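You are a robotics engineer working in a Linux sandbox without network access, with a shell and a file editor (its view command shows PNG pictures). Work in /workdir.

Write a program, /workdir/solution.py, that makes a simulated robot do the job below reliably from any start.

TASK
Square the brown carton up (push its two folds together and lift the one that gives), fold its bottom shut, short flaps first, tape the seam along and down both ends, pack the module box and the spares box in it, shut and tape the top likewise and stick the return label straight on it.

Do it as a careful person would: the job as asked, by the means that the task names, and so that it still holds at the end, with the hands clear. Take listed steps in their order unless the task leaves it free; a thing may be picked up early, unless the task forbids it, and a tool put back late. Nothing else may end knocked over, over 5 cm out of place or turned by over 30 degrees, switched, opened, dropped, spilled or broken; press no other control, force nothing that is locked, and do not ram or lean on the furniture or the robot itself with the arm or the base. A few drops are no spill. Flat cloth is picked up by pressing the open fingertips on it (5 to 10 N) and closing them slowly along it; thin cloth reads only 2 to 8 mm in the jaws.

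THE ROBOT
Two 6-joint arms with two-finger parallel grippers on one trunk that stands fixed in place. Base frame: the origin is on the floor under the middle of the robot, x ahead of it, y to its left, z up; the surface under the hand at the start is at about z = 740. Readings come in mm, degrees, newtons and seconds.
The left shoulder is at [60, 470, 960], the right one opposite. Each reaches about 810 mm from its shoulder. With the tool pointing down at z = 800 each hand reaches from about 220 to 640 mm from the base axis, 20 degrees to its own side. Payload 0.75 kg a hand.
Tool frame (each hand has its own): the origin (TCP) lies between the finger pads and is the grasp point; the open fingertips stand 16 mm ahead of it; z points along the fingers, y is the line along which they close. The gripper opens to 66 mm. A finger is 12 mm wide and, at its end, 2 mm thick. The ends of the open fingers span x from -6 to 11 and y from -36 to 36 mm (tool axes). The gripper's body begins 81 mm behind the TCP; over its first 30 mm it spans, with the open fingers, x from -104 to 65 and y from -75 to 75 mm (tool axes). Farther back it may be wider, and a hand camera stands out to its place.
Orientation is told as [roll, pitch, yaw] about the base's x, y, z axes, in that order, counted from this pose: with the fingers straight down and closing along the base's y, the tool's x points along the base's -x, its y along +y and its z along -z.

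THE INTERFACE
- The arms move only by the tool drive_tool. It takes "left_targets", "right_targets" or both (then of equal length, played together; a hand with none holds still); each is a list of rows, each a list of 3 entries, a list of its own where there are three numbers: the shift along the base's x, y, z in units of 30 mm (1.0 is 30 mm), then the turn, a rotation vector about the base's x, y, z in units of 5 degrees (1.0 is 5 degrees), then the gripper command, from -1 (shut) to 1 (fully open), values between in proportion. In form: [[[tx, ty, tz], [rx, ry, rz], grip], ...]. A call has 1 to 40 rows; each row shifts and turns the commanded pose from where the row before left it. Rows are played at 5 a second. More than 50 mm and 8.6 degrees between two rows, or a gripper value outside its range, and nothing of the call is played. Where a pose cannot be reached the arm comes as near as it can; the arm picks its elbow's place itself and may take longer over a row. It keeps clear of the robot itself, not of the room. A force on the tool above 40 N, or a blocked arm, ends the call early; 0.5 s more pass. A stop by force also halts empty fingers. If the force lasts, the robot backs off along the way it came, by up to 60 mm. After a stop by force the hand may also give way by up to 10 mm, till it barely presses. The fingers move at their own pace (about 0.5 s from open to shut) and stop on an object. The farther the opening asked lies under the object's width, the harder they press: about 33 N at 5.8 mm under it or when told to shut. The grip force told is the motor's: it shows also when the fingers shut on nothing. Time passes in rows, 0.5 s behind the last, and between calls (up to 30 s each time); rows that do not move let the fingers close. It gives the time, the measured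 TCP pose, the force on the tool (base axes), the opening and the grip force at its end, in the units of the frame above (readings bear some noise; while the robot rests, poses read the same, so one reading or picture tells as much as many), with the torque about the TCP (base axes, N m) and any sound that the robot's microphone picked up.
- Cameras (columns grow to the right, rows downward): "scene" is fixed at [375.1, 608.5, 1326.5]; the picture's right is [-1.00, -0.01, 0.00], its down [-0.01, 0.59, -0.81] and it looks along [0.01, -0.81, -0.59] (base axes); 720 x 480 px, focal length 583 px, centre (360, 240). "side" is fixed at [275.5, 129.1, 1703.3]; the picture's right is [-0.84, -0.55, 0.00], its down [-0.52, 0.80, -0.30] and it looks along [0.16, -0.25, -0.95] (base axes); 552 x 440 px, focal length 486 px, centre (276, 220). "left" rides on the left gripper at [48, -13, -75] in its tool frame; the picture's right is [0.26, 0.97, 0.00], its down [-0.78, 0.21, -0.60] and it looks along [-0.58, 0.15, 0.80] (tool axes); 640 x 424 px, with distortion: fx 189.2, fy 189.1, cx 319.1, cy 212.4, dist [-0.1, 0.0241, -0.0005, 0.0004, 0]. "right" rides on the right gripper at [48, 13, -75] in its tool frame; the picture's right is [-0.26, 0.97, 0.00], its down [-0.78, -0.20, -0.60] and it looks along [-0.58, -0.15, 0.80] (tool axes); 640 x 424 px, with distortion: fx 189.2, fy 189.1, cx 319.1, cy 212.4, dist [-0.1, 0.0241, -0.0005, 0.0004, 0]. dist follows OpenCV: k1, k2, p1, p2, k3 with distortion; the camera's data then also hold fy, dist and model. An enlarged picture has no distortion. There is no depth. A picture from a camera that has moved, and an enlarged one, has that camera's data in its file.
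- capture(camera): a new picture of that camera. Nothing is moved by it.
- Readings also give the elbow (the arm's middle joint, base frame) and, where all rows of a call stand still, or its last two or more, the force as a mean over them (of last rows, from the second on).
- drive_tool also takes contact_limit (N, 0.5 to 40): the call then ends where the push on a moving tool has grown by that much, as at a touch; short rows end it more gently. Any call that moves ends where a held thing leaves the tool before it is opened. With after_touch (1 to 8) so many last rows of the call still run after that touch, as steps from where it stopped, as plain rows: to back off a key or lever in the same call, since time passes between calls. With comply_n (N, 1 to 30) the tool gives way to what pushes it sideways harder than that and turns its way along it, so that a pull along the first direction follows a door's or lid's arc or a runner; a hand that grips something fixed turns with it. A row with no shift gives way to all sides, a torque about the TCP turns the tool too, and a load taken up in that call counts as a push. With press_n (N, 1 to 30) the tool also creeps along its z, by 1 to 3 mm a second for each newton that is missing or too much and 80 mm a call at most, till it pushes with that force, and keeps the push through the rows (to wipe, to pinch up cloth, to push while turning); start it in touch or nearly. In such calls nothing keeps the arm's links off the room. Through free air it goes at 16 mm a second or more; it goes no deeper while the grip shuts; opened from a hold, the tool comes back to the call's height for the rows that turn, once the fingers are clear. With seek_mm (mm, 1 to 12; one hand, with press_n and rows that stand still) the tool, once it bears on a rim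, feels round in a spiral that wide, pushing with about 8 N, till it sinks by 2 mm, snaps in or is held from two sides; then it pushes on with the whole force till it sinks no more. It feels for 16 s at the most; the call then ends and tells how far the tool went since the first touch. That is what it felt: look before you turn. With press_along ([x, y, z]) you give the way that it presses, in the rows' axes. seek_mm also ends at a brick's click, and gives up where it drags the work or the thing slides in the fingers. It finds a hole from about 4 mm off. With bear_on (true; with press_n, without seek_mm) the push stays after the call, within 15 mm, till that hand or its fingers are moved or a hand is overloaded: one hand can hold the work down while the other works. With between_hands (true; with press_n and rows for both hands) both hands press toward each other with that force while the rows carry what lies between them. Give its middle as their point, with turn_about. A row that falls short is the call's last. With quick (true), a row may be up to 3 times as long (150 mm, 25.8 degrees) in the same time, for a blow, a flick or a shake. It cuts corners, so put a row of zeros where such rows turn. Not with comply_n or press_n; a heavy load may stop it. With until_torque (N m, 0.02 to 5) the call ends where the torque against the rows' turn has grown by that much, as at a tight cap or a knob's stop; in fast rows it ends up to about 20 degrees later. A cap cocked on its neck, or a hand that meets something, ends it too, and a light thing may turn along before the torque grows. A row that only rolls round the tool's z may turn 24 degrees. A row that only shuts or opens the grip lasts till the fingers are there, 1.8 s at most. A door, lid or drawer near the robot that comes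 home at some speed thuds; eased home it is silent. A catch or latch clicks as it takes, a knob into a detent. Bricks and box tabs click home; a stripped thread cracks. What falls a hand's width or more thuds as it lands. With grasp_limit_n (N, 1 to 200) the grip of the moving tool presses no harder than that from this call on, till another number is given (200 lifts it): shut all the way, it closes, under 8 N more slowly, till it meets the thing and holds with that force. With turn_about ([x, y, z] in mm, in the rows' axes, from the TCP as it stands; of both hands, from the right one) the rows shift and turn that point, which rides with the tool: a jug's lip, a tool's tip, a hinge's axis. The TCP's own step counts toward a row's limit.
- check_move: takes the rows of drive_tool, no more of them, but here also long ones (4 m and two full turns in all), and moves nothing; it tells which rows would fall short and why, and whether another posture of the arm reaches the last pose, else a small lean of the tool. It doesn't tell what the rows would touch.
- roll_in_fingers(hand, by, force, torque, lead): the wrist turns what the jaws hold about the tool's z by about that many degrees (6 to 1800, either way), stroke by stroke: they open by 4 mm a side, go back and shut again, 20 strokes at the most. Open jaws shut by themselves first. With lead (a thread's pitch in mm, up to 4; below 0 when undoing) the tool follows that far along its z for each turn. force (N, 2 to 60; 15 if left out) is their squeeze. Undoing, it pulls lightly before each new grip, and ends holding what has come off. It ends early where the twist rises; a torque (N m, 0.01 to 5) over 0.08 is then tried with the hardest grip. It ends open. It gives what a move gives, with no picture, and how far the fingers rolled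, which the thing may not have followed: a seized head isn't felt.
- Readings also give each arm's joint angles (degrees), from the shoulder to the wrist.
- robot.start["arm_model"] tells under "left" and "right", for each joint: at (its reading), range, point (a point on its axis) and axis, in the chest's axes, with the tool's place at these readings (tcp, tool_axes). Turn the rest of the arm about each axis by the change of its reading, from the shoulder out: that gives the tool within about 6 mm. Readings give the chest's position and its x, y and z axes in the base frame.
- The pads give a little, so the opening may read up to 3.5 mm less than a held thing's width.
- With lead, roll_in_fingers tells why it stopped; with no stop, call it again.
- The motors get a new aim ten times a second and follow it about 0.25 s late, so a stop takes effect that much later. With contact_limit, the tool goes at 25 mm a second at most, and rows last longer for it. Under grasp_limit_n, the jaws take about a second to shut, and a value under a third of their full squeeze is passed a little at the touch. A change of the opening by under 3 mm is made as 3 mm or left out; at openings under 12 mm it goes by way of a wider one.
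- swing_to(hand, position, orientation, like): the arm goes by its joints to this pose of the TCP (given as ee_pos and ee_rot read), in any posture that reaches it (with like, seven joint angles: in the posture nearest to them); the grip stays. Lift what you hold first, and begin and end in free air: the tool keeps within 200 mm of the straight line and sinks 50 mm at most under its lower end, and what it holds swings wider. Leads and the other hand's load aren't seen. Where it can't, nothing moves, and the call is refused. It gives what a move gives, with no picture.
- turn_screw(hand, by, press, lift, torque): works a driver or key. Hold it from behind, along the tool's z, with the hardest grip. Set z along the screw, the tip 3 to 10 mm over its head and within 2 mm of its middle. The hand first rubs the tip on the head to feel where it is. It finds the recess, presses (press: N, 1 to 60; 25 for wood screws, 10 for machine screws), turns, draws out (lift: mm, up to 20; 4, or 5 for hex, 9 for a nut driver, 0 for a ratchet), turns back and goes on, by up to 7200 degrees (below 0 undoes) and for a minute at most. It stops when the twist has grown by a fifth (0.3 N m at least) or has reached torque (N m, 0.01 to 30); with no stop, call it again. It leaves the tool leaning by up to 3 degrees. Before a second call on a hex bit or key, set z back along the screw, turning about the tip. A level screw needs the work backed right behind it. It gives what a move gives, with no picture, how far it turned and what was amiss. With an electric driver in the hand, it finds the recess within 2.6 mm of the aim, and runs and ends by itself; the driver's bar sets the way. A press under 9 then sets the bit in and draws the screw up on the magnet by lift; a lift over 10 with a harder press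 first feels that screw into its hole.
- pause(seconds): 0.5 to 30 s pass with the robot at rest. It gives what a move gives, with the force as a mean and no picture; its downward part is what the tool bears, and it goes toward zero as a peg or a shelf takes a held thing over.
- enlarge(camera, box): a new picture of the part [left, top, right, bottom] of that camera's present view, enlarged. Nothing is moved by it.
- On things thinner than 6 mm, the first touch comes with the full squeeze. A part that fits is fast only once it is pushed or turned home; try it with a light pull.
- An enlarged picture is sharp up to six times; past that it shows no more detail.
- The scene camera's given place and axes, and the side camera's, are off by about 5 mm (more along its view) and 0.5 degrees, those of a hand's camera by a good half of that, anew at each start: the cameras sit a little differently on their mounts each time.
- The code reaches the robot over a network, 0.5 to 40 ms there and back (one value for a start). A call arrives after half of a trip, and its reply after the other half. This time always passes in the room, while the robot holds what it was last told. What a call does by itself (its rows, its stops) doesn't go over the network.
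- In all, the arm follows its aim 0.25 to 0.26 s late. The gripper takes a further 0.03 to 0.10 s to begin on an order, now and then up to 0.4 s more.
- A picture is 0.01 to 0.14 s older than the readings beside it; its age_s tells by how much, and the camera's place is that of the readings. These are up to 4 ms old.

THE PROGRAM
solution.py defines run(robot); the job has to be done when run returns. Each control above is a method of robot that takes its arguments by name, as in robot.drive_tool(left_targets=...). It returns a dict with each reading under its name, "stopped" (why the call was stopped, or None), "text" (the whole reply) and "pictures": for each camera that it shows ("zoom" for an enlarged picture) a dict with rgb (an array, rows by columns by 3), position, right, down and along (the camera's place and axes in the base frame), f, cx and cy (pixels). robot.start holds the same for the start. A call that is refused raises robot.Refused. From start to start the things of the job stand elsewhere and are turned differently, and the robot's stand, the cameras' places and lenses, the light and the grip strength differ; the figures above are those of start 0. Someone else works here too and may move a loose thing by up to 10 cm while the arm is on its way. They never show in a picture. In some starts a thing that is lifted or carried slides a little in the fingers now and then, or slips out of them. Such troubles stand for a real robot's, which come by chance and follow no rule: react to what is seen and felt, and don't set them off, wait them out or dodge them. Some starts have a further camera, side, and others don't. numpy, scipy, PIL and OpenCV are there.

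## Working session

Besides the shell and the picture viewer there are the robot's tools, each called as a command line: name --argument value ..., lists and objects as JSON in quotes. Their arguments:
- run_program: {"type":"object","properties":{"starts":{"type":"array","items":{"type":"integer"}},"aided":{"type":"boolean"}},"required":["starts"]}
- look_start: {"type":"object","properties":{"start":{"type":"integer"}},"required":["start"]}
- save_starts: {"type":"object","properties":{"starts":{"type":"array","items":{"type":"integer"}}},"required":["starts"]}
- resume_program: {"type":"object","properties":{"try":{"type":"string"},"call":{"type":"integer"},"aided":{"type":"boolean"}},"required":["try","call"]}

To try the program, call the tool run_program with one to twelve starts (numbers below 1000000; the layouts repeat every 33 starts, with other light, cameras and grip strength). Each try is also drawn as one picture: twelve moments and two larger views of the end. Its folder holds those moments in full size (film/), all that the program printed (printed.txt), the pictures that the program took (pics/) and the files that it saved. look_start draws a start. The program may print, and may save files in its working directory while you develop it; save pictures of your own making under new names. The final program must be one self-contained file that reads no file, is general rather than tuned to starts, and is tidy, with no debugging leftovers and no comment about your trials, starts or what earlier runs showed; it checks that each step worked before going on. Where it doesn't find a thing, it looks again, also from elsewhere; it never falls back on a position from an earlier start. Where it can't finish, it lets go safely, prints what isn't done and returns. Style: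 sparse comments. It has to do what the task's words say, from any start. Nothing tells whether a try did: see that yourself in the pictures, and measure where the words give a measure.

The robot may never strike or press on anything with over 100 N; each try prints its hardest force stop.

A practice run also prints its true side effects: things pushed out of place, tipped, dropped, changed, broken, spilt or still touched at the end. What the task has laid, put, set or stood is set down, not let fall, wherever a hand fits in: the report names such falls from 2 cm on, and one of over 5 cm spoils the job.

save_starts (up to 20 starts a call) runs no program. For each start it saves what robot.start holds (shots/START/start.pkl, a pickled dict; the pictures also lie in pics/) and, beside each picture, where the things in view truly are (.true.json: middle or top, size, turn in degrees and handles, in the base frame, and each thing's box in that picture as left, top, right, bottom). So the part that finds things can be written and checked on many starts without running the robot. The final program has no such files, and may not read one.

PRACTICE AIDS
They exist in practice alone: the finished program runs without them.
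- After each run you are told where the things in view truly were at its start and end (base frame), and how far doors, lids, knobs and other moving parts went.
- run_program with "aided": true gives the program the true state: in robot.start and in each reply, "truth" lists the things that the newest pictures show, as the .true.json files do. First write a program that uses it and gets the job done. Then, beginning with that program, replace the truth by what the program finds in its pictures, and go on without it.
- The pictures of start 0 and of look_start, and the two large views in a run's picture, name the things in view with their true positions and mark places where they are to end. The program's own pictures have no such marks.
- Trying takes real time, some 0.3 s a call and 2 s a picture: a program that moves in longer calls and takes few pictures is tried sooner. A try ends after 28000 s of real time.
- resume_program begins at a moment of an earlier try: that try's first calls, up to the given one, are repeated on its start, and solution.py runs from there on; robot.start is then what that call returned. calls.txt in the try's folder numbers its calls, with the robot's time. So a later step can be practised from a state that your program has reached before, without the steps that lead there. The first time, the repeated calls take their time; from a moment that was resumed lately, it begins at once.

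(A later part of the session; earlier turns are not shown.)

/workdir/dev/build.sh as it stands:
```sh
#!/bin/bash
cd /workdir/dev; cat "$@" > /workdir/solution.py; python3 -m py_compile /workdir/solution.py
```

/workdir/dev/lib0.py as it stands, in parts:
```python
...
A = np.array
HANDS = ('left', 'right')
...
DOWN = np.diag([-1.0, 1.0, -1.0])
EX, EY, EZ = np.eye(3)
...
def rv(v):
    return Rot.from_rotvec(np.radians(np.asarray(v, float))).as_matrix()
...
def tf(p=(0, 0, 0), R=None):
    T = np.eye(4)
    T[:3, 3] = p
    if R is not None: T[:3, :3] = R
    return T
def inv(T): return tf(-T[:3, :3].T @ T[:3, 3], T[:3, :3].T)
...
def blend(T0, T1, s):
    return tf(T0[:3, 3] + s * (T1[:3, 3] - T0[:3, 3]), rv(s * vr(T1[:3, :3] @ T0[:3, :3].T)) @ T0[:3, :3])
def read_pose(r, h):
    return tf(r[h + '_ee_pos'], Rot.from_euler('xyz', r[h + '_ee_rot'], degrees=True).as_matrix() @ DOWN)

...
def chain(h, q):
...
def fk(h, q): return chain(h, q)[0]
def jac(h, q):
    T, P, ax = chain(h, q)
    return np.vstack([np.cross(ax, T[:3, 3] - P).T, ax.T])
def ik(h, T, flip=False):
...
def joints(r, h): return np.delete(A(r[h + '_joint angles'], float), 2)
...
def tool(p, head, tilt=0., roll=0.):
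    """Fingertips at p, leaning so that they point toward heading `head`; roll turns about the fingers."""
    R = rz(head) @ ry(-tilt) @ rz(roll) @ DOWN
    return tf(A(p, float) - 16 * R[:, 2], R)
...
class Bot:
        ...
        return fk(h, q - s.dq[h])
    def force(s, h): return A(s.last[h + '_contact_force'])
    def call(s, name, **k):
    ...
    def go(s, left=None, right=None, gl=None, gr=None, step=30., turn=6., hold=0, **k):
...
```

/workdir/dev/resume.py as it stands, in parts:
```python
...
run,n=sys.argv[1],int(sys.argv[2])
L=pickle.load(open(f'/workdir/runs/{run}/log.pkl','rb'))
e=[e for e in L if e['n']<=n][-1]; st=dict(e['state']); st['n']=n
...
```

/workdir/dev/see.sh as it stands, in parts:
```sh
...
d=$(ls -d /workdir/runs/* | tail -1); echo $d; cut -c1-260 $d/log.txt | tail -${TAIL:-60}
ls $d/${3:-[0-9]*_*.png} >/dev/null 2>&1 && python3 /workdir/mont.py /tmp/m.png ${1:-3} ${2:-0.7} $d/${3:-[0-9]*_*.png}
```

```bash
cd /workdir/dev; cat > an_id.py <<'EOF'
exec(open('lib0.py').read())
import matplotlib; matplotlib.use('Agg'); import matplotlib.pyplot as plt
KP = A([43, 265, 227, 10, 37, 10.4])
fig, ax = plt.subplots(4, 6, figsize=(20, 12))
row = 0
for run in ('014_start28', '014_start27'):
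    L = pickle.load(open(f'/workdir/runs/{run}/log.pkl', 'rb'))
    for h in HANDS:
        qc = A([ik(h, e['state']['raw'][h]) for e in L]); q = A([ik(h, read_pose(e['r'], h)) for e in L])
        W = A([np.r_[e['r'][h + '_contact_force'], e['r'][h + '_moment']] for e in L])
        tau = A([(jac(h, q[i]) * A([.001] * 3 + [1] * 3)[:, None]).T @ W[i] for i in range(len(L))])
        err = q - qc
        dq = np.diff(qc, axis=0, prepend=qc[:1]); ph = (np.arange(len(L)) - 1) % 4
        dq[ph == 1] = dq[np.where(ph == 1)[0] - 1]
        for j in range(6):
            for p, c in zip(range(4), 'rgbk'):
                m = (ph == p) & (np.arange(len(L)) > 0)
                ax[row, j].plot(np.arcsinh(dq[m, j]), err[m, j], c + '.')
            ax[row, j].set_title(f'{run} {h} J{j+1}'); ax[row, j].grid()
        print(run, h, 'slope tau/err (Nm/rad)', [round(np.polyfit(np.radians(err[ph > 0, j]), tau[ph > 0, j], 1)[0], 1) for j in range(6)])
        print('   resid', [round(np.std(tau[ph > 0, j] - np.polyval(np.polyfit(err[ph > 0, j], tau[ph > 0, j], 1), err[ph > 0, j])), 2) for j in range(6)])
        row += 1
plt.tight_layout(); plt.savefig('/tmp/m.png', dpi=70)
EOF
python3 an_id.py
```

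```text
Traceback (most recent call last):
  File "/workdir/dev/an_id.py", line 2, in <module>
    import matplotlib; matplotlib.use('Agg'); import matplotlib.pyplot as plt
    ^^^^^^^^^^^^^^^^^
ModuleNotFoundError: No module named 'matplotlib'
```

```bash
cd /workdir/dev; cat > an_id.py <<'EOF'
exec(open('lib0.py').read())
import sys
KP = A([43, 265, 227, 10, 37, 10.4])
img = np.full((4 * 240, 6 * 250, 3), 255, np.uint8)
row = 0
for run in ('014_start28', '014_start27'):
    L = pickle.load(open(f'/workdir/runs/{run}/log.pkl', 'rb'))
    for h in HANDS:
        qc = A([ik(h, e['state']['raw'][h]) for e in L]); q = A([ik(h, read_pose(e['r'], h)) for e in L])
        W = A([np.r_[e['r'][h + '_contact_force'], e['r'][h + '_moment']] for e in L])
        tau = A([(jac(h, q[i]) * A([.001] * 3 + [1] * 3)[:, None]).T @ W[i] for i in range(len(L))])
        err = q - qc
        dq = np.diff(qc, axis=0, prepend=qc[:1]); ph = (np.arange(len(L)) - 1) % 4
        dq[ph == 1] = dq[np.where(ph == 1)[0] - 1]
        for j in range(6):
            o = A([j * 250 + 125, row * 240 + 120]); s = 100 / max(1, np.ceil(np.abs(err[:, j]).max()))
            cv2.line(img, (o[0] - 120, o[1]), (o[0] + 120, o[1]), (200, 200, 200)); cv2.line(img, (o[0], o[1] - 100), (o[0], o[1] + 100), (200, 200, 200))
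            for i in range(1, len(L)):
                cv2.circle(img, (int(o[0] + 22 * np.arcsinh(dq[i, j])), int(o[1] - s * err[i, j])), 3, [(0, 0, 255), (0, 170, 0), (255, 0, 0), (0, 0, 0)][ph[i]], -1)
            cv2.putText(img, f'{run[-2:]} {h[0]} J{j+1} +-{100/s:.0f}', (o[0] - 120, o[1] - 100), 0, 0.5, (0, 0, 0))
        print(run, h, 'slope tau/err (Nm/rad)', [round(np.polyfit(np.radians(err[ph > 0, j]), tau[ph > 0, j], 1)[0], 1) for j in range(6)])
        print('   resid', [round(np.std(tau[ph > 0, j] - np.polyval(np.polyfit(err[ph > 0, j], tau[ph > 0, j], 1), err[ph > 0, j])), 2) for j in range(6)])
        row += 1
cv2.imwrite('/tmp/m.png', img)
EOF
python3 an_id.py | sed 's/np.float64//g'
```

```text
014_start28 left slope tau/err (Nm/rad) [(13.2), (16.4), (118.2), (4.0), (-12.9), (-0.7)]
   resid [(0.36), (0.52), (1.65), (0.21), (1.27), (0.04)]
014_start28 right slope tau/err (Nm/rad) [(15.0), (20.9), (157.3), (-0.3), (-14.1), (-0.1)]
   resid [(0.6), (0.66), (1.76), (0.28), (1.41), (0.04)]
014_start27 left slope tau/err (Nm/rad) [(24.0), (15.3), (144.2), (6.6), (-6.6), (-0.9)]
   resid [(0.4), (0.66), (1.95), (0.26), (1.44), (0.04)]
014_start27 right slope tau/err (Nm/rad) [(8.4), (-1.9), (122.6), (3.8), (-4.4), (-0.2)]
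   resid [(0.63), (0.64), (2.19), (0.3), (1.57), (0.04)]
```

View /tmp/m.png

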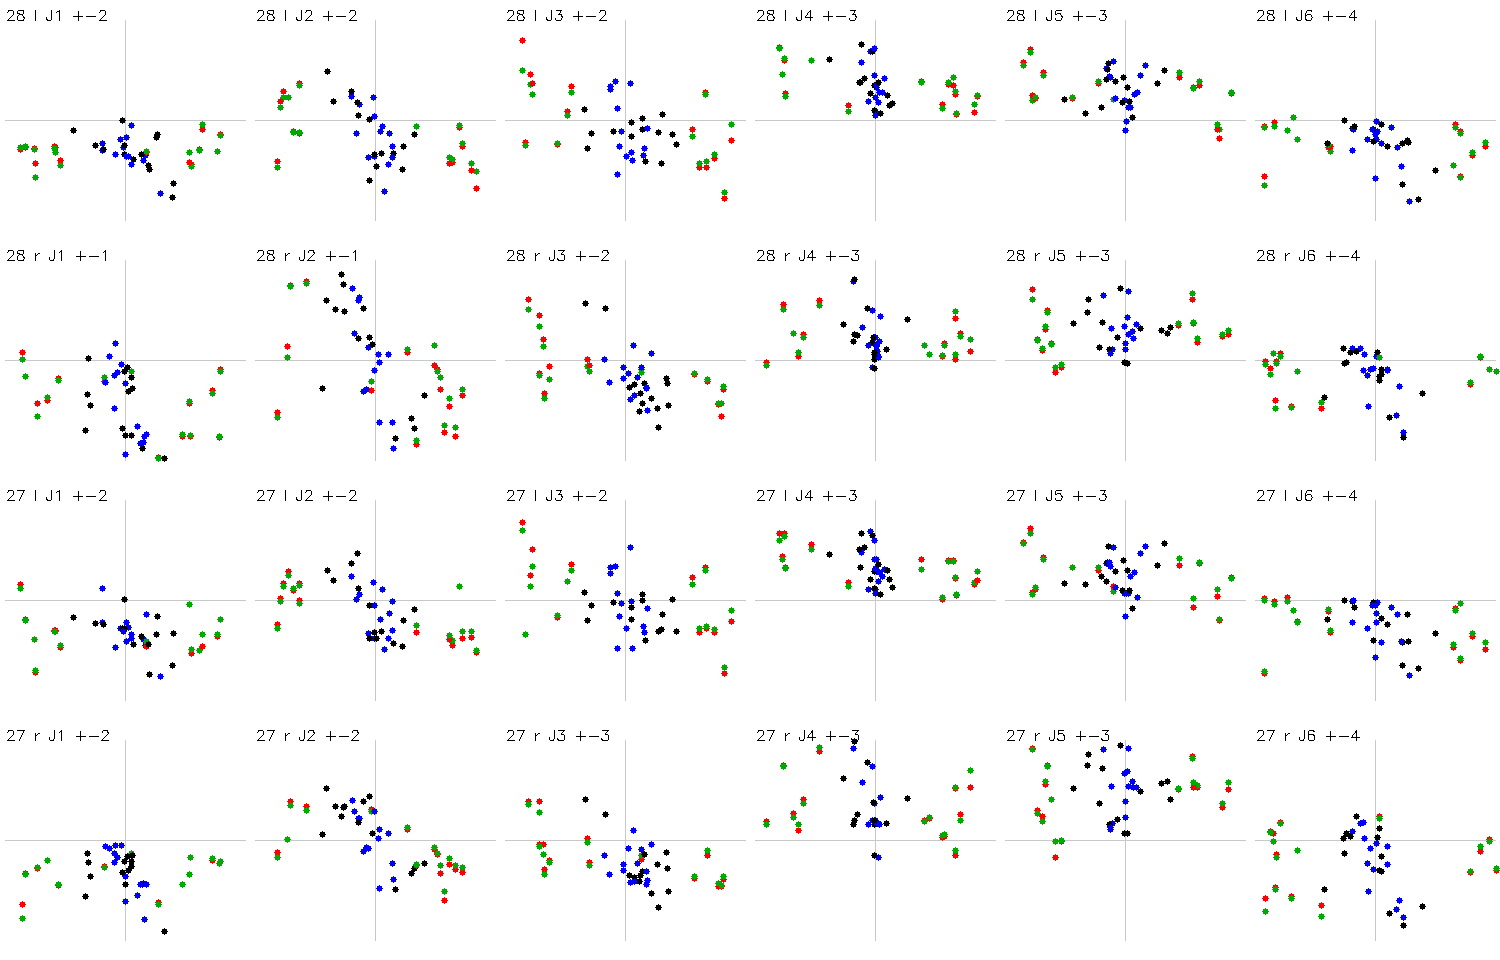

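```bash
cd /workdir/dev; cat > an_id2.py <<'EOF'
exec(open('lib0.py').read())
for run in ('014_start28', '014_start27'):
    L = pickle.load(open(f'/workdir/runs/{run}/log.pkl', 'rb'))
    S = pickle.load(open(f'/workdir/shots/{run[-2:]}/start.pkl', 'rb'))
    for h in HANDS:
        raw = [read_pose(S, h)] + [e['state']['raw'][h] for e in L]; q = A([ik(h, read_pose(e['r'], h)) for e in L])
        def model(x, full=False):
            Ts = [tf(T[:3, 3] + x[:3], T[:3, :3] @ rv(x[3:6])) for T in raw]
            cur = ik(h, raw[0]); out = []; QC = []
            f = np.abs(x[6:12])
            for a, b in zip(Ts[:-1], Ts[1:]):
                for u in (.25, .5, .7, .85, .95, 1):
                    qc = ik(h, blend(a, b, u)); J = jac(h, qc); T, P, ax = chain(h, qc)
                    g = -J[2] / 400
                    qe = qc + g * A([0, x[12], x[13], x[14] * 3.7, x[14], 0])
                    cur = np.clip(cur, qe - f, qe + f)
                out.append(cur); QC.append(qc)
            return (A(out) - q)[1:]
        r = least_squares(lambda x: model(x).ravel(), np.r_[np.zeros(6), np.ones(6) * .3, 0, 0, 0], max_nfev=12, diff_step=1e-3, x_scale=1)
        print(run, h, 'start rot', S[h + '_ee_rot'], 'F', S[h + '_contact_force'], '\n off', r.x[:6].round(1), 'fric', np.abs(r.x[6:12]).round(2), 'grav', r.x[12:].round(2), 'res', model(r.x).std(0).round(2))
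EOF
time python3 an_id2.py
```

```text
014_start28 left start rot [0.7, 0.6, -0.2] F [-0.4, -0.6, -0.6] 
 off [-0.4  0.7  7.4  1.  -0.7  0. ] fric [0.16 0.46 0.43 0.14 0.2  0.16] grav [0.72 0.42 0.21] res [0.17 0.18 0.21 0.15 0.15 0.26]
014_start28 right start rot [-0.5, 0.6, 0.1] F [0.5, -0.1, 0.1] 
 off [ 1.3  0.2  7.8 -0.6 -0.9 -0.1] fric [0.24 0.48 0.45 0.15 0.16 0.27] grav [0.68 0.65 0.34] res [0.14 0.3  0.24 0.15 0.21 0.27]
014_start27 left start rot [0.7, 0.6, -0.2] F [-0.5, 0.6, -0.4] 
 off [ 0.   0.7  7.   0.9 -0.7  0.1] fric [0.23 0.46 0.44 0.13 0.19 0.27] grav [0.71 0.55 0.23] res [0.28 0.23 0.28 0.13 0.27 0.32]
014_start27 right start rot [-0.8, 0.4, 0.2] F [0.9, 0.5, 1.4] 
 off [-0.7 -1.3  9.1 -1.  -0.5 -0. ] fric [0.11 0.59 0.47 0.16 0.11 0.25] grav [1.06 0.17 0.31] res [0.18 0.21 0.29 0.19 0.28 0.32]
real	0m45.180s
user	0m44.351s
sys	0m0.077s
```

```bash
cd /workdir/dev; cat > an_id3.py <<'EOF'
exec(open('lib0.py').read())
KP = np.radians([43, 265, 227, 10, 37, 10.4])
def gfeat(h, q):
    T, P, ax = chain(h, q)
    def tq(p, n): return np.r_[[np.dot(ax[j], np.cross(p - P[j], -EZ)) * 9.81e-3 if j < n else 0 for j in range(6)]]
    w = tq(P[3], 3)
    return np.column_stack([tq(P[2], 2), w] + [tq(P[3] + 100 * T[:3, i], 6) - w for i in range(3)]) / KP[:, None]
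for run in ('014_start28', '014_start27'):
    L = pickle.load(open(f'/workdir/runs/{run}/log.pkl', 'rb'))
    S = pickle.load(open(f'/workdir/shots/{run[-2:]}/start.pkl', 'rb'))
    for h in HANDS:
        T0 = read_pose(S, h); fix = T0[:3, :3].T @ DOWN
        raw = [T0] + [e['state']['raw'][h] for e in L]; q = A([ik(h, read_pose(e['r'], h)) for e in L])
        Ts = [tf(T[:3, 3] + [0, 0, 7.5], T[:3, :3] @ fix) for T in raw]
        US = (.25, .5, .7, .85, .95, 1)
        QC = A([[ik(h, blend(a, b, u)) for u in US] for a, b in zip(Ts[:-1], Ts[1:])])
        G = A([[gfeat(h, c) for c in r] for r in QC]); JI = A([[np.degrees(np.linalg.inv(jac(h, c))[:, :3]) for c in r] for r in QC])
        def model(x):
            QE = QC + G @ x[9:14] + JI @ x[:3]; f = np.abs(x[3:9]); cur = ik(h, T0); out = []
            for r in QE:
                for qe in r: cur = np.clip(cur, qe - f, qe + f)
                out.append(cur)
            e = (A(out) - q)
            return e[1:][np.arange(len(e) - 1) % 4 > 0]
        r = least_squares(lambda x: model(x).ravel(), np.r_[np.zeros(3), np.ones(6) * .3, np.zeros(5)])
        print(run, h, T0[:3, 3], '\n off', r.x[:3].round(1), 'fric', np.abs(r.x[3:9]).round(2), 'grav', r.x[9:].round(2), 'res', model(r.x).std(0).round(2), 'mean', model(r.x).mean(0).round(2))
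        print('   sag at start', (fk(h, ik(h, T0)) - fk(h, ik(h, T0) + gfeat(h, ik(h, T0)) @ r.x[9:]))[:3, 3].round(1))
EOF
time python3 an_id3.py
```

```text
014_start28 left [ 333.8  113.7 1016.2] 
 off [ 0.9  2.  -0.4] fric [0.07 0.42 0.39 0.14 0.19 0.22] grav [-0.15  0.66  0.03  0.05  0.05] res [0.18 0.23 0.19 0.12 0.18 0.29] mean [-0.16  0.   -0.   -0.04 -0.03  0.2 ]
   sag at start [ 0.6 -0.7  7. ]
014_start28 right [ 352.2 -224.3 1053.7] 
 off [ 1.5 -0.9 -0.8] fric [0.21 0.49 0.41 0.17 0.11 0.23] grav [0.54 0.63 0.01 0.01 0.03] res [0.14 0.26 0.23 0.16 0.21 0.33] mean [-0.14 -0.    0.   -0.04 -0.01  0.07]
   sag at start [0.4 0.6 6.5]
014_start27 left [ 324.2  139.7 1033. ] 
 off [ 0.9  1.8 -1.1] fric [0.19 0.45 0.42 0.13 0.16 0.3 ] grav [-0.05  0.66  0.    0.04  0.06] res [0.26 0.23 0.26 0.15 0.27 0.3 ] mean [-0.13 -0.    0.   -0.02  0.01  0.23]
   sag at start [ 0.9 -0.4  6.7]
014_start27 right [ 262.6 -120.9 1070.2] 
 off [ 1.3 -1.8  1.2] fric [0.13 0.61 0.45 0.2  0.06 0.22] grav [1.05 0.66 0.02 0.   0.06] res [0.19 0.2  0.31 0.19 0.34 0.33] mean [-0.18 -0.05  0.05 -0.05  0.03  0.12]
   sag at start [-0.3  0.2  8.2]
real	0m2.116s
user	0m2.186s
sys	0m0.067s
```

```bash
cd /workdir/dev; cat > /tmp/a.py <<'EOF'
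exec(open('/workdir/dev/lib0.py').read())
for run in ('012_start28','010_start28'):
  L = pickle.load(open(f'/workdir/runs/{run}/log.pkl', 'rb'))
  for e in L:
    if e['tag']!='go': continue
    r=e['r']
    print(e['n'], r['clock'], *[f"{h[0]} q{joints(r,h)} qc{ik(h,e['state']['raw'][h]).round(1)} F{A(r[h+'_contact_force']).round(0)} M{r[h+'_moment']}" for h in HANDS], sep='\n   ' if 0 else ' ')
    if r['stopped']: print('   ',r['stopped'])
EOF
python3 /tmp/a.py | sed 's/  */ /g' | cut -c1-330
```

```text
1 3.8 l q[53.7 33.6 75.9 23.4 47. 40.6] qc[53.8 34.2 74.6 23.7 47.4 40.4] F[-6. 8. 1.] M[0.22, 0.08, -0.1] r q[ -1. -2.3 124.4 16.5 60.3 -102.3] qc[ -0.6 -2.4 125.7 16.3 58.1 -101.8] F[ 1. -0. 4.] M[-0.05, 0.17, 0.09]
2 5.6 l q[54. 47.2 79.1 33.2 31.8 28.4] qc[54.1 47.7 77.8 32.3 32.4 29.2] F[-6. 9. 4.] M[-0.01, 0.16, 0.04] r q[ -0.1 17.8 131.8 26.7 34.6 -115.8] qc[ 0.3 18. 132.5 27. 32.6 -115.7] F[-0. 0. 4.] M[-0.07, -0.08, 0.0]
3 6.5 l q[54.1 47.6 78. 32.4 32.2 29.4] qc[54.3 48.2 76.5 31.6 33.1 30.2] F[-6. 10. 4.] M[-0.15, -0.12, 0.12] r q[ -0.1 18.4 131.8 27.1 34.2 -116.3] qc[ 0.3 18.8 132.4 27.5 32. -116.4] F[ 1. -0. 3.] M[0.14, 0.23, 0.01]
4 8.1 l q[54.2 49.2 77.9 33.3 31. 28.3] qc[54.3 50. 76.2 32.8 31.8 28.7] F[-4. 6. 6.] M[0.15, 0.08, -0.09] r q[ -0.1 20.9 131.8 28.7 32. -118.2] qc[ 0.3 21.5 132.4 29.7 29.7 -118.9] F[-1. -0. 4.] M[0.05, 0.24, 0.12]
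5 9.4 l q[54.8 50.6 75.2 32. 31.7 30.4] qc[54.9 51.4 73.3 31.3 32.8 31. ] F[-7. 10. 4.] M[-0.17, -0.15, 0.19] r q[ 2.2 21. 131.8 29.3 31.3 -116.7] qc[ 2.6 21.5 132.3 30.2 29.2 -117.2] F[-0. 0. 3.] M[0.07, 0.2, 0.14]
7 12.6 l q[54.5 52.1 71.9 29.4 33.6 32.9] qc[54.5 52. 72.1 29.4 33.6 32.9] F[-11. 22. 9.] M[-0.02, 0.01, -0.03] r q[ 2.3 21. 131.8 28.5 31.3 -113.9] qc[ 2.3 20.9 131.9 28.6 31.3 -114. ] F[ 2. -9. -3.] M[0.01, 0.17, -0.07]
9 15.7 l q[54. 53.3 69.2 27.8 35.1 34.9] qc[54.1 53.2 69.4 27.7 35. 35.1] F[-12. 26. 13.] M[0.08, 0.07, -0.06] r q[ 2.3 20.6 131.7 27.7 31.4 -111.6] qc[ 2.3 20.4 131.9 27.8 31.4 -111.6] F[ 0. -16. -4.] M[-0.06, 0.06, -0.16]
11 17.9 l q[53.1 55. 65.6 26. 36.7 36.9] qc[53.1 54.8 65.8 25.9 36.7 37. ] F[ 4. -4. 0.] M[0.23, 0.12, -0.09] r q[ 2.3 20. 131.7 27. 31.5 -109. ] qc[ 2.3 19.9 131.8 27.1 31.4 -109.1] F[-2. 0. 0.] M[-0.08, -0.04, 0.03]
 stopped in row 8 (left hand): the force on the tool passed its limit at 40 N (the readings are from after the stop); the commanded pose is now the measured one
13 20.3 l q[50.3 62.4 49.9 19.3 44.4 46.6] qc[50.2 62.2 50.1 19.3 44.4 46.6] F[ 12. -14. 0.] M[0.38, 0.18, 0.03] r q[ 3.3 20.1 130.5 25.2 31.1 -98.7] qc[ 3.2 19.9 130.6 25.3 31.2 -98.8] F[-2. -3. -0.] M[-0.19, -0.23, 0.0]
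 stopped in row 10 (left hand): the force on the tool passed its limit at 40 N (the readings are from after the stop); the commanded pose is now the measured one
1 4.1 l q[ 52.4 32.5 79.8 32. 43.4 -57.6] qc[ 52.7 32.4 79.7 31.1 41.8 -56.8] F[-6. 8. 1.] M[0.2, 0.08, -0.13] r q[-13.5 2.2 126.6 36.5 65.7 -35.7] qc[-13.4 3. 126.5 36.2 65.3 -35.7] F[-1. 0. 3.] M[-0.22, -0.12, -0.06]
2 5.6 l q[ 52.4 45.9 82.5 44.8 30.2 -73.8] qc[ 52.9 46. 82.6 44.5 28.5 -73.2] F[-4. 5. 4.] M[0.1, 0.14, -0.13] r q[-13.1 24.8 131.2 50.2 46.3 -58.2] qc[-12.5 25.5 130.5 49.5 45.6 -57.5] F[-1. -1. 4.] M[0.19, 0.18, 0.11]
3 6.5 l q[ 52.6 46.5 81.8 44.5 30.2 -73.2] qc[ 53.1 46.5 81.5 43.8 28.8 -72.2] F[-5. 8. 3.] M[-0.05, -0.03, 0.11] r q[-13. 25.8 131.1 50.7 45.9 -58.5] qc[-12.4 26.5 129.9 49.8 45.4 -57.8] F[-6. 0. 5.] M[0.18, 0.18, 0.14]
4 7.5 l q[ 52.6 46.5 81.4 44. 30.4 -72.7] qc[ 53.1 46.6 81.1 43.3 29. -71.7] F[-7. 9. 4.] M[-0.13, -0.16, 0.23] r q[-12.9 26.1 130.2 50.5 45.9 -58.3] qc[-12.4 26.7 129.2 49.5 45.7 -57.3] F[-7. 1. 4.] M[-0.18, -0.12, -0.13]
5 8.4 l q[ 52.6 46.6 81.4 44. 30.4 -72.7] qc[ 53.1 46.6 81.1 43.3 29. -71.7] F[-6. 8. 3.] M[-0.08, -0.12, 0.18] r q[-12.9 26.1 130.2 50.5 45.9 -58.3] qc[-12.4 26.4 129.6 49.6 45.6 -57.4] F[-2. 1. 1.] M[-0.09, -0.07, -0.04]
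6 9.3 l q[ 52.6 46.6 81.3 44. 30.4 -72.7] qc[ 53.1 46.6 81.1 43.3 29. -71.7] F[-6. 7. 4.] M[-0.07, -0.13, 0.14] r q[-12.9 26.1 130.3 50.5 45.9 -58.3] qc[-12.4 26.1 130. 49.7 45.5 -57.6] F[ 5. -2. -3.] M[-0.02, 0.02, 0.06]
7 11.2 l q[ 52.6 48. 81.3 45.5 29.7 -74.5] qc[ 52.6 47.8 81.4 45.6 29.7 -74.5] F[-4. 8. 6.] M[0.11, 0.13, -0.22] r q[-12.9 26.1 130.3 50.5 45.9 -58.3] qc[-12.4 26.1 130. 49.7 45.5 -57.6] F[ 4. -2. -2.] M[-0.03, 0.0, 0.08]
8 13.2 l q[ 52.6 48.2 81.1 45.5 29.7 -74.6] qc[ 52.6 47.8 81.4 45.6 29.7 -74.5] F[-5. 7. 4.] M[0.12, 0.07, -0.15] r q[-12.9 26.4 130.4 51. 45.7 -59. ] qc[-12.9 26.3 130.5 51.1 45.6 -59. ] F[ 0. -2. 4.] M[0.21, 0.16, 0.17]
10 15.1 l q[ 53.6 49.9 77.7 42.5 29.1 -70.5] qc[ 54. 49.6 78.3 43.3 28.4 -71. ] F[-8. 13. 7.] M[-0.01, 0.24, -0.09] r q[ -9.7 28. 130.7 54.5 42.9 -60.1] qc[ -9. 28. 130.9 54.3 42.8 -59.7] F[ 2. -6. 9.] M[0.11, 0.15, 0.12]
12 16.5 l q[ 53.6 49.9 77.6 42.4 29.1 -70.6] qc[ 54. 49.6 78.3 43.3 28.4 -71. ] F[-7. 14. 8.] M[-0.08, 0.18, -0.11] r q[ -9.5 26.3 131.1 53. 43.3 -57.3] qc[ -8.1 25.2 131.4 52.9 43.9 -56.7] F[ 6. -8. -9.] M[-0.19, -0.15, -0.14]
14 17.9 l q[ 53.6 50. 77.6 42.4 29.1 -70.7] qc[ 54. 49.6 78.3 43.3 28.4 -71. ] F[-5. 10. 8.] M[0.14, 0.29, -0.35] r q[ -9.3 23.4 131.5 51.1 44.4 -54.3] qc[ -7.7 22.4 131.7 51.3 45.2 -53.7] F[ 7. -8. -8.] M[-0.21, -0.15, -0.11]
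16 19.8 l q[ 53.5 50. 77.6 42.5 29.2 -70.9] qc[ 54. 49.6 78.3 43.3 28.4 -71. ] F[-3. 10. 10.] M[0.11, 0.29, -0.45] r q[ -8.1 16.1 131.6 47.1 47.7 -45.9] qc[ -4.9 15. 132. 47.7 48.7 -44.9] F[ 5. -14. -5.] M[-0.2, -0.13, -0.12]
18 22.4 l q[ 52.3 49.9 77.6 43.1 29.6 -71.8] qc[ 54. 49.6 78.3 43.3 28.4 -71. ] F[0. 0. 0.] M[0.0, -0.09, 0.03] r q[ -4. 7.5 130.2 43.5 49.7 -31.9] qc[ -4. 7.4 130.3 43.6 49.7 -31.8] F[-4. 1. 2.] M[-0.18, -0.09, -0.01]
 stopped in row 10 (right hand): the arm was blocked (hand on something outside); the commanded pose is now the measured one
20 24.7 l q[ 51. 49.8 77.5 41.3 31. -71.9] qc[ 54. 49.6 78.3 43.3 28.4 -71. ] F[-2. 4. 2.] M[-0.11, -0.21, 0.18] r q[ -1.3 5.4 129.6 43.5 49.2 -28.1] qc[ -1.3 5.2 129.7 43.5 49.2 -27.9] F[-2. 1. 1.] M[-0.09, -0.18, -0.12]
 stopped in row 9 (right hand): the arm was blocked (hand on something outside); the commanded pose is now the measured one
22 27.0 l q[ 49.3 49.5 77.9 41.5 31.7 -73.7] qc[ 54. 49.6 78.3 43.3 28.4 -71. ] F[1. 0. 1.] M[0.09, 0.33, -0.17] r q[ 1.5 5. 128.6 43.5 46.4 -22.5] qc[ 1.5 4.9 128.7 43.4 46.4 -22.4] F[3. 1. 1.] M[-0.13, -0.22, -0.11]
 stopped in row 9 (right hand): the arm was blocked (hand on something outside); the commanded pose is now the measured one
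24 29.1 l q[ 49.5 49.5 77.9 41.5 31.6 -73.7] qc[ 54. 49.6 78.3 43.3 28.4 -71. ] F[0. 0. 0.] M[0.0, 0.21, -0.1] r q[-20. 7.7 124.8 37.4 58.1 -36. ] qc[-20.2 8.1 124.1 37.1 58. -36.3] F[-7. 4. 0.] M[-0.11, -0.2, -0.19]
```

```bash
cd /workdir/dev; cat > t_k.py <<'EOF'

def main(b):
    for h in HANDS:
        b.raw[h] = tf(b.raw[h][:3, 3] + [0, 0, 7.5], DOWN)
    for PL, PR, tl, tr in [([240, 260], [300, -450], (-90, 0, 0), (90, 40, 0)), ([250, 260], [300, -450], (-150, 35, 90), (0, 10, 0))]:
        T = lambda d: dict(left=tool(A(PL + [740.]) + d, *tl), right=tool(A(PR + [740.]) + d, *tr))
        b.go(**T([0, 0, 150]), gl=-1, gr=-1)
        b.go(**T([0, 0, 20]))
        b.go(**T([0, 0, 6]), step=5)
        for d in ([0, 0, 0], [0, 0, -4], [0, 0, -8], [0, 8, -8], [0, 16, -8], [0, 24, -8], [0, 0, -8], [0, -12, -8], [0, -24, -8], [0, 0, -8], [6, 0, -8], [12, 0, -8], [0, 0, -8], [-6, 0, -6], [-12, 0, -6], [0, 0, -4]):
            b.go(**T(d), step=6, hold=2)
        b.go(**T([0, 0, 150]))
EOF
./build.sh lib0.py t_k.py
```

```text
(no output)
```

run_program --starts '[28]'

```text
start 28: the program ran to its end; ended at 55 s after 40 calls; force stops 4, the hardest at 47 N; side effects: none; picture: runs/015_start28/film.png
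truly, at the start (base frame, mm): brown carton middle [359.0, -160.0, 742.0], turned -90.0 degrees; module box middle [288.0, 29.0, 755.0], turned 1.0 degrees; brown carton inside top [317.0, -160.0, 813.0], turned -90.0 degrees; spares box middle [296.0, 159.0, 756.0], turned -97.0 degrees; return label middle [446.0, 105.0, 815.0], turned -68.0 degrees; label feeder middle [477.0, 117.0, 777.0], turned -68.0 degrees; brown carton back wall middle [358.0, -300.0, 751.0], turned to 178.0 degrees (shut 90.0, open 0.0); brown carton left wall middle [359.0, -130.0, 748.0], turned to 2.0 degrees (shut 90.0, open 0.0); brown carton back bottom flap middle [274.0, -300.0, 751.0], turned to 0.0 degrees (shut 90.0, open 0.0); brown carton back top flap middle [442.0, -301.0, 751.0], turned to 0.0 degrees (shut 90.0, open 0.0); brown carton right wall middle [358.0, -330.0, 744.0], turned to 2.0 degrees (shut 90.0, open 0.0); brown carton front bottom flap middle [275.0, -160.0, 742.0], turned to 0.0 degrees (shut 90.0, open 0.0); brown carton left bottom flap middle [279.0, -130.0, 748.0], turned to 0.0 degrees (shut 90.0, open 0.0); power socket middle [325.0, 310.0, 749.0], turned 3.0 degrees; guide pin middle [390.0, 310.0, 753.0], turned -87.0 degrees; brown carton front top flap middle [443.0, -161.0, 742.0], turned to 0.0 degrees (shut 90.0, open 0.0)
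truly, at the end (base frame, mm): brown carton middle [359.0, -160.0, 742.0], turned -90.0 degrees; module box middle [288.0, 29.0, 755.0], turned 1.0 degrees; brown carton inside top [317.0, -160.0, 813.0], turned -90.0 degrees; spares box middle [296.0, 159.0, 756.0], turned -97.0 degrees; return label middle [446.0, 105.0, 815.0], turned -68.0 degrees; power socket middle [325.0, 310.0, 749.0], turned 3.0 degrees; capacitor middle [320.0, 365.0, 753.0], turned -95.0 degrees; guide pin middle [390.0, 310.0, 753.0], turned -87.0 degrees; brown carton right bottom flap middle [278.0, -330.0, 744.0], turned to -0.0 degrees (shut 90.0, open 0.0); magnet foot middle [385.0, 365.0, 750.0], turned -88.0 degrees; brown carton right wall middle [358.0, -330.0, 744.0], turned to 2.0 degrees (shut 90.0, open 0.0); capacitor middle [320.0, 425.0, 753.0], turned -92.0 degrees; brown carton back bottom flap middle [274.0, -300.0, 751.0], turned to 0.0 degrees (shut 90.0, open 0.0); brown carton back wall middle [358.0, -300.0, 751.0], turned to 178.0 degrees (shut 90.0, open 0.0); guide pin middle [450.0, 310.0, 753.0], turned -95.0 degrees; magnet foot middle [385.0, 425.0, 750.0], turned -89.0 degrees
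truly, parts that move: brown carton back wall turns from 90 (shut) to 0 (open) degrees: 178 at the start, 178 to 178 on the way, 178 at the end; brown carton left wall turns from 90 (shut) to 0 (open) degrees: 2 at the start, 2 to 2 on the way, 2 at the end; brown carton back bottom flap turns from 90 (shut) to 0 (open) degrees: 0 at the start, 0 to 0 on the way, 0 at the end; brown carton back top flap turns from 90 (shut) to 0 (open) degrees: 0 at the start, 0 to 0 on the way, 0 at the end; brown carton right wall turns from 90 (shut) to 0 (open) degrees: 2 at the start, 2 to 2 on the way, 2 at the end; brown carton front bottom flap turns from 90 (shut) to 0 (open) degrees: 0 at the start, 0 to 0 on the way, 0 at the end; brown carton left bottom flap turns from 90 (shut) to 0 (open) degrees: 0 at the start, 0 to 0 on the way, 0 at the end; brown carton front top flap turns from 90 (shut) to 0 (open) degrees: 0 at the start, 0 to 0 on the way, 0 at the end
```

```bash
cd /workdir/dev; cat > /tmp/a.py <<'EOF'
exec(open('/workdir/dev/lib0.py').read())
import glob
run=sorted(glob.glob('/workdir/runs/*'))[-1]
L = pickle.load(open(f'{run}/log.pkl', 'rb'))
for h in HANDS:
  for e in L:
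    r=e['r']; q=ik(h,read_pose(r,h)); qc=ik(h,e['state']['raw'][h])
    W=np.r_[r[h+'_contact_force'],r[h+'_moment']]
    tau=(jac(h,q)*A([.001]*3+[1]*3)[:,None]).T@W
    print(e['n'],h[0],'e',(q-qc).round(1),'tau',tau.round(1),'F',W[:3].round(0),'S' if r['stopped'] else '')
EOF
python3 /tmp/a.py | sed 's/  */ /g'
```

```text
1 l e [-0. 1.1 -0.4 0.2 0.5 -0.3] tau [-0.1 -0. -3. 0. -1.7 0. ] F [ 6. -7. -1.] 
2 l e [-0. 0.2 -0.4 0.3 0.4 -0.5] tau [-0.2 -1.1 -1.1 0.1 -0.1 0.1] F [ 1. -1. 4.] 
3 l e [ 0.1 -0.3 -0.2 0.2 0.7 -0.3] tau [-0.2 -1.2 -1.3 0. -0.2 0.1] F [ 2. -1. 4.] 
4 l e [0. 0. 0. 0. 0. 0.] tau [ 0.1 -0.2 0.2 -0. 0.1 -0. ] F [-1. 1. 1.] S
5 l e [ 0. -2.3 -0.1 0.6 2.6 -0.8] tau [ 0.4 -0.8 0.6 0. 0.7 -0.1] F [-3. 1. 6.] 
6 l e [0. 0. 0. 0. 0. 0.] tau [ 0.1 0.1 0.5 -0.1 0.1 -0.1] F [-1. 1. 0.] S
7 l e [ 1.1 -2.6 -1.4 0.6 4.2 0.3] tau [ 0.2 -0.6 0. -0. 0.3 -0.1] F [-1. 0. 3.] 
8 l e [ 1.2 -2. -1.7 0.7 4.2 0.3] tau [ 0.2 -0.2 -2.1 -0. -0.9 -0.1] F [ 3. -4. -2.] 
9 l e [0. 0. 0. 0. 0. 0.] tau [ 0. 0.5 2.3 -0.1 0.9 -0.1] F [-4. 4. 1.] S
10 l e [-2. -3.4 1.9 1.4 2.5 -3.7] tau [-0.1 0.5 2.2 -0.2 1. -0.1] F [-3. 4. 2.] 
11 l e [-2. -3.3 1.8 1.3 2.3 -3.4] tau [-0.1 0.1 1.8 -0. 0.8 0. ] F [-3. 4. 3.] 
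12 l e [-1.8 -3.2 1.9 1.4 2.1 -3.2] tau [-0.4 0.5 2.7 -0. 1.2 0.1] F [-3. 6. 2.] 
13 l e [-1.7 -2.4 1. 1.6 2.8 -3.5] tau [-0.1 0.1 -2.7 0.1 -1.3 0.1] F [ 5. -6. -5.] 
14 l e [-1.8 -2.8 1.8 1.4 2.4 -3.4] tau [0.1 1.2 1.8 0.1 0.5 0. ] F [-3. 2. -3.] 
15 l e [0. 0. 0. 0. 0. 0.] tau [-0.2 -0.7 -1.2 0. -0.4 0.1] F [ 2. -1. 1.] S
16 l e [-2.8 -2.4 0.2 1. 3.3 -4.1] tau [-0.4 -1. -1.4 -0. -0.4 0.1] F [ 3. -1. 2.] 
17 l e [-2.9 -1.7 0.5 1.3 3.2 -4.4] tau [-0. 0.7 -2.1 0.1 -1.2 0.1] F [ 4. -5. -7.] 
18 l e [-2.9 -1.7 0.2 1.1 3.4 -4.1] tau [-0.3 0.3 -2.3 0. -1.1 0.1] F [ 5. -4. -6.] 
19 l e [-2.2 -2.1 1.2 1. 3. -3.6] tau [-0. 1.8 2. 0.1 0.4 0.1] F [-2. 2. -5.] 
20 l e [-2.6 -0.5 0.1 0.8 2.5 -3.4] tau [ 0.1 1.5 1.4 0.1 -0.2 0. ] F [-0. -0. -6.] 
21 l e [-2.1 -0.9 -0.6 -1.3 3.5 -1. ] tau [ 1. 0.4 2.4 -0.3 1. -0.1] F [-7. 2. -1.] 
22 l e [-2.3 -1.7 -0.2 -2. 3.5 -0.4] tau [ 0. -0.9 -0.4 0.2 0.5 -0. ] F [ 0. -0. 4.] 
23 l e [-2.4 -1.8 0. -2.4 3.3 -0.1] tau [ 0.3 -0.2 1. -0.1 0.9 0. ] F [-2. 1. 3.] 
24 l e [-2.3 -1.6 0.2 -2.3 3.1 -0.1] tau [ 0.4 -0.5 1.2 -0.2 1.2 -0. ] F [-3. 1. 5.] 
25 l e [-2.4 -1.8 0.4 -2.2 3. -0.4] tau [ 0.3 -0.6 0.8 -0.1 1. -0. ] F [-2. 1. 5.] 
26 l e [-2.4 -1.8 0.5 -2.3 3. -0.3] tau [ 0.6 0.1 1.8 -0.2 1.3 -0. ] F [-4. 1. 4.] 
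27 l e [-2.4 -1.5 -0.3 -2.3 3.2 -0. ] tau [-0.2 -0.3 -1.1 0.3 -0.4 0. ] F [ 2. -1. -1.] 
28 l e [-2.4 -1.1 -0.4 -2.2 3.2 -0.2] tau [-0.3 -0.5 -1.4 0.4 -0.4 0. ] F [ 3. -1. -0.] 
29 l e [-2.5 -1. -0.3 -2.2 3.2 -0.2] tau [-0.6 0. -2. 0.3 -1.1 0. ] F [ 5. -2. -4.] 
30 l e [-2.8 -1.8 0.6 -2.5 2.9 -0.6] tau [ 0.5 0.2 2.1 -0.4 1.1 -0.1] F [-5. 2. 3.] 
31 l e [-2.8 -1.5 0.7 -2.3 2.8 -0.7] tau [ 0.6 -0. 2.3 -0.4 1.5 -0.1] F [-5. 3. 5.] 
32 l e [-2.6 -1.7 0.7 -2.2 2.5 -0.6] tau [ 0.6 0.1 2.6 -0.6 1.4 -0.1] F [-6. 4. 4.] 
33 l e [-2.3 -0.6 -0.3 -2.1 3. -0.2] tau [-0.3 0.4 -1.9 0.5 -1.2 0.1] F [ 4. -3. -6.] 
34 l e [-2.3 -1.1 0.5 -1.9 2.6 -0.6] tau [ 0.4 1. 1.8 -0.3 0.4 0. ] F [-4. 2. -1.] 
35 l e [-2.2 -1.6 0.5 -1.9 2.8 -0.5] tau [ 0.4 0.3 2. -0.2 0.8 0. ] F [-5. 2. 2.] 
36 l e [-2.7 -0.7 0. -2.3 3. -0.3] tau [-0.6 0.3 -2.6 0.2 -1.6 -0.1] F [ 7. -3. -6.] 
37 l e [-2.7 -0.6 -0.1 -2.4 3. -0.2] tau [-0.5 0.4 -2.7 0.3 -1.6 -0.1] F [ 7. -3. -7.] 
38 l e [-2.7 -0.6 -0.2 -2.5 3. -0.2] tau [-0.6 0.8 -2.2 0.1 -1.6 -0.1] F [ 6. -2. -8.] 
39 l e [-2.2 -1.1 0.5 -2. 2.8 -0.5] tau [ 0.5 1.2 1.7 -0.3 0.2 0. ] F [-4. 1. -2.] 
40 l e [-2.4 0.1 -0.2 -1. 3.3 -1.2] tau [-0.1 1.5 0.9 -0.3 -0.8 0. ] F [ 0. -0. -7.] 
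1 r e [ 0.3 0.4 0.9 0.2 -0.6 -0.1] tau [ 0.7 0.3 2.5 -0.4 1. 0.1] F [-6. 3. 0.] 
2 r e [-0.1 0.7 0.4 -0.1 0.1 -0.6] tau [ 0.4 0.1 2.1 -0.5 1.4 0. ] F [-4. 1. 5.] 
3 r e [-0.3 0.1 0.3 -0.4 0.7 -0.2] tau [ 0.2 -2.7 2.9 -0.7 2.8 0. ] F [-8. 0. 20.] 
4 r e [0. 0. 0. 0. 0. 0.] tau [ 0.1 -0. 0.4 -0.1 0.4 -0.1] F [-1. 0. 1.] S
5 r e [-0.9 -1.8 0.9 -1. 2.2 0.5] tau [-1.1 -4.3 2.8 -1. 3.9 0. ] F [-10. -6. 30.] 
6 r e [0. 0. 0. 0. 0. 0.] tau [ 0.1 -1. -0.5 0.2 0.3 -0.1] F [1. 0. 4.] S
7 r e [-2.5 -2.5 0.4 -3.2 3.3 1.6] tau [-1.6 -3.9 0.8 -0.7 2.4 -0. ] F [-6. -8. 23.] 
8 r e [-4.1 -2.7 0.3 -4.1 3.1 1.9] tau [-3.8 -5.4 -0.2 -1.4 1.6 0. ] F [ -9. -18. 28.] 
9 r e [0. 0. 0. 0. 0. 0.] tau [ 0.1 -0.2 0.3 -0.2 0.1 -0.1] F [-1. 0. 1.] S
10 r e [-1.1 -3.2 2.1 -0.1 1.7 1.4] tau [ 0.1 -1.4 3.1 -0.6 2.1 0.1] F [-8. 1. 14.] 
11 r e [ 0.6 -3. 2.2 0.4 2. 0.8] tau [ 2.3 -0.4 3.6 0.1 2.9 0. ] F [-4. 10. 10.] 
12 r e [ 1.2 -2.8 2.3 0.7 2.2 0.5] tau [ 2.7 -0.5 4.5 0.3 3.6 0.1] F [-5. 12. 13.] 
13 r e [-3.3 -3. 1.3 -2.1 2.5 1.5] tau [-3.8 -4.7 0.3 -1.8 1.4 -0. ] F [-11. -18. 26.] 
14 r e [-3.9 -3.3 2.4 -1.8 2.1 1.3] tau [-3. -3. 5.1 -2.8 2.5 0.2] F [-21. -13. 28.] 
15 r e [0. 0. 0. 0. 0. 0.] tau [-0.8 -1. -1.4 0.1 -0.3 -0. ] F [ 2. -4. 2.] S
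16 r e [-3.4 -2.8 1.1 -2.1 2.8 2.4] tau [-1.8 -3.4 0.2 -0.5 1.7 0. ] F [-5. -8. 19.] 
17 r e [-2.9 -2.4 0.4 -1.5 2.5 2.3] tau [-1.2 -2.5 -3.2 0.7 -0.1 -0. ] F [ 6. -6. 6.] 
18 r e [-2.3 -2.5 0. -0.8 2.2 2. ] tau [-0.5 -2.8 -5.1 1.8 -0.4 -0.1] F [12. -2. 3.] 
19 r e [-2.7 -2.6 1.4 -1.5 1.7 1.9] tau [ 0.4 0.5 2.5 -0.6 0.7 0. ] F [-6. 2. 3.] 
20 r e [-2.6 -1.4 0.6 -0.2 2.6 0.9] tau [ 0.2 1. 1.1 -0.4 -0.6 -0. ] F [-0. 1. -6.] 
21 r e [-0.7 -2.6 0.1 -1.3 2.7 1.8] tau [0.1 0.7 2.6 0.2 1. 0. ] F [-6. 0. -3.] 
22 r e [-0.5 -4.5 0.8 -3.9 3.3 5.1] tau [-0.4 -1. -1.4 -0. -0.4 0.1] F [ 2. -1. 3.] 
23 r e [-0.3 -4.3 1.1 -5.9 2.8 7.3] tau [ 0.1 -1.2 -1.4 0.1 -0.3 0.1] F [2. 1. 4.] 
24 r e [-0.2 -4. 1.2 -8.5 2.6 10.1] tau [ 0. -1.1 -1.3 0. -0.3 0. ] F [2. 1. 4.] 
25 r e [-0.3 -4. 1.3 -5.5 2.4 6.7] tau [ 0.6 -0.4 -0.3 -0. -0.1 -0. ] F [0. 3. 2.] 
26 r e [-0.3 -4. 1.4 -5.9 2.3 6.9] tau [ 0.5 -0.8 -0.8 0.1 -0.3 0. ] F [1. 2. 3.] 
27 r e [-0.7 -3.9 1.5 -4.1 2.2 5.2] tau [-0. -0.4 0.4 0. 0.1 0. ] F [-2. -0. 3.] 
28 r e [-0.8 -3.8 1.8 -3.5 2.1 4.5] tau [-0.2 0.1 1.7 0.1 0.5 0.1] F [-4. -1. 3.] 
29 r e [-0.6 -3.8 1.7 -1.4 2.3 2.5] tau [-0.2 0.3 2.1 0.1 0.6 0.1] F [-5. -1. 2.] 
30 r e [-0.7 -3.6 1. -4.5 2.6 5.3] tau [ 0.1 -0.2 -1.3 -0.1 -0.4 -0.1] F [ 4. 0. -1.] 
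31 r e [-0.7 -3.5 1. -7.7 2.4 8.6] tau [ 0. -0.2 -1.6 -0.1 -0.5 -0.1] F [ 4. 0. -2.] 
32 r e [ -0.2 -3.6 1.1 -14.1 2.3 15.6] tau [ 0.2 0.1 -0.5 -0. -0.3 -0.1] F [ 1. 1. -2.] 
33 r e [-0.5 -3.6 1.3 -8.5 2.4 9.9] tau [-0.1 -0.5 0.4 0.1 0.1 0.1] F [-2. -0. 3.] 
34 r e [-0.3 -3.8 1.8 -7.3 2.2 8.8] tau [ 0.2 0.3 2.1 -0. 0.8 -0. ] F [-5. 0. 3.] 
35 r e [-0.5 -3.7 1.8 -6.3 2. 7.5] tau [ 0. 0.3 2.2 0. 0.8 -0. ] F [-6. -0. 3.] 
36 r e [-0.8 -3.1 0.5 -7.1 2.2 8.3] tau [-0.1 -1.1 -3.8 -0. -1.3 0. ] F [ 9. 0. -2.] 
37 r e [-0.8 -3.1 0.8 -5.4 2.5 6.7] tau [-0.4 -0.1 -2.8 -0.1 -1.1 -0. ] F [ 7. -2. -7.] 
38 r e [-0.9 -3.2 0.8 -3.6 2.8 4.6] tau [-0.4 -0.1 -2.6 -0.1 -0.8 -0. ] F [ 7. -1. -5.] 
39 r e [-0.7 -3.5 1.7 -5.4 2.2 6.4] tau [ 0.1 1.1 2. -0. 0.6 -0.1] F [-4. -0. -2.] 
40 r e [-0.7 -2. 0.1 -1.3 2.5 2.1] tau [ 0.1 1.4 1.5 0. -0.2 -0. ] F [ 1. 0. -7.] 
```

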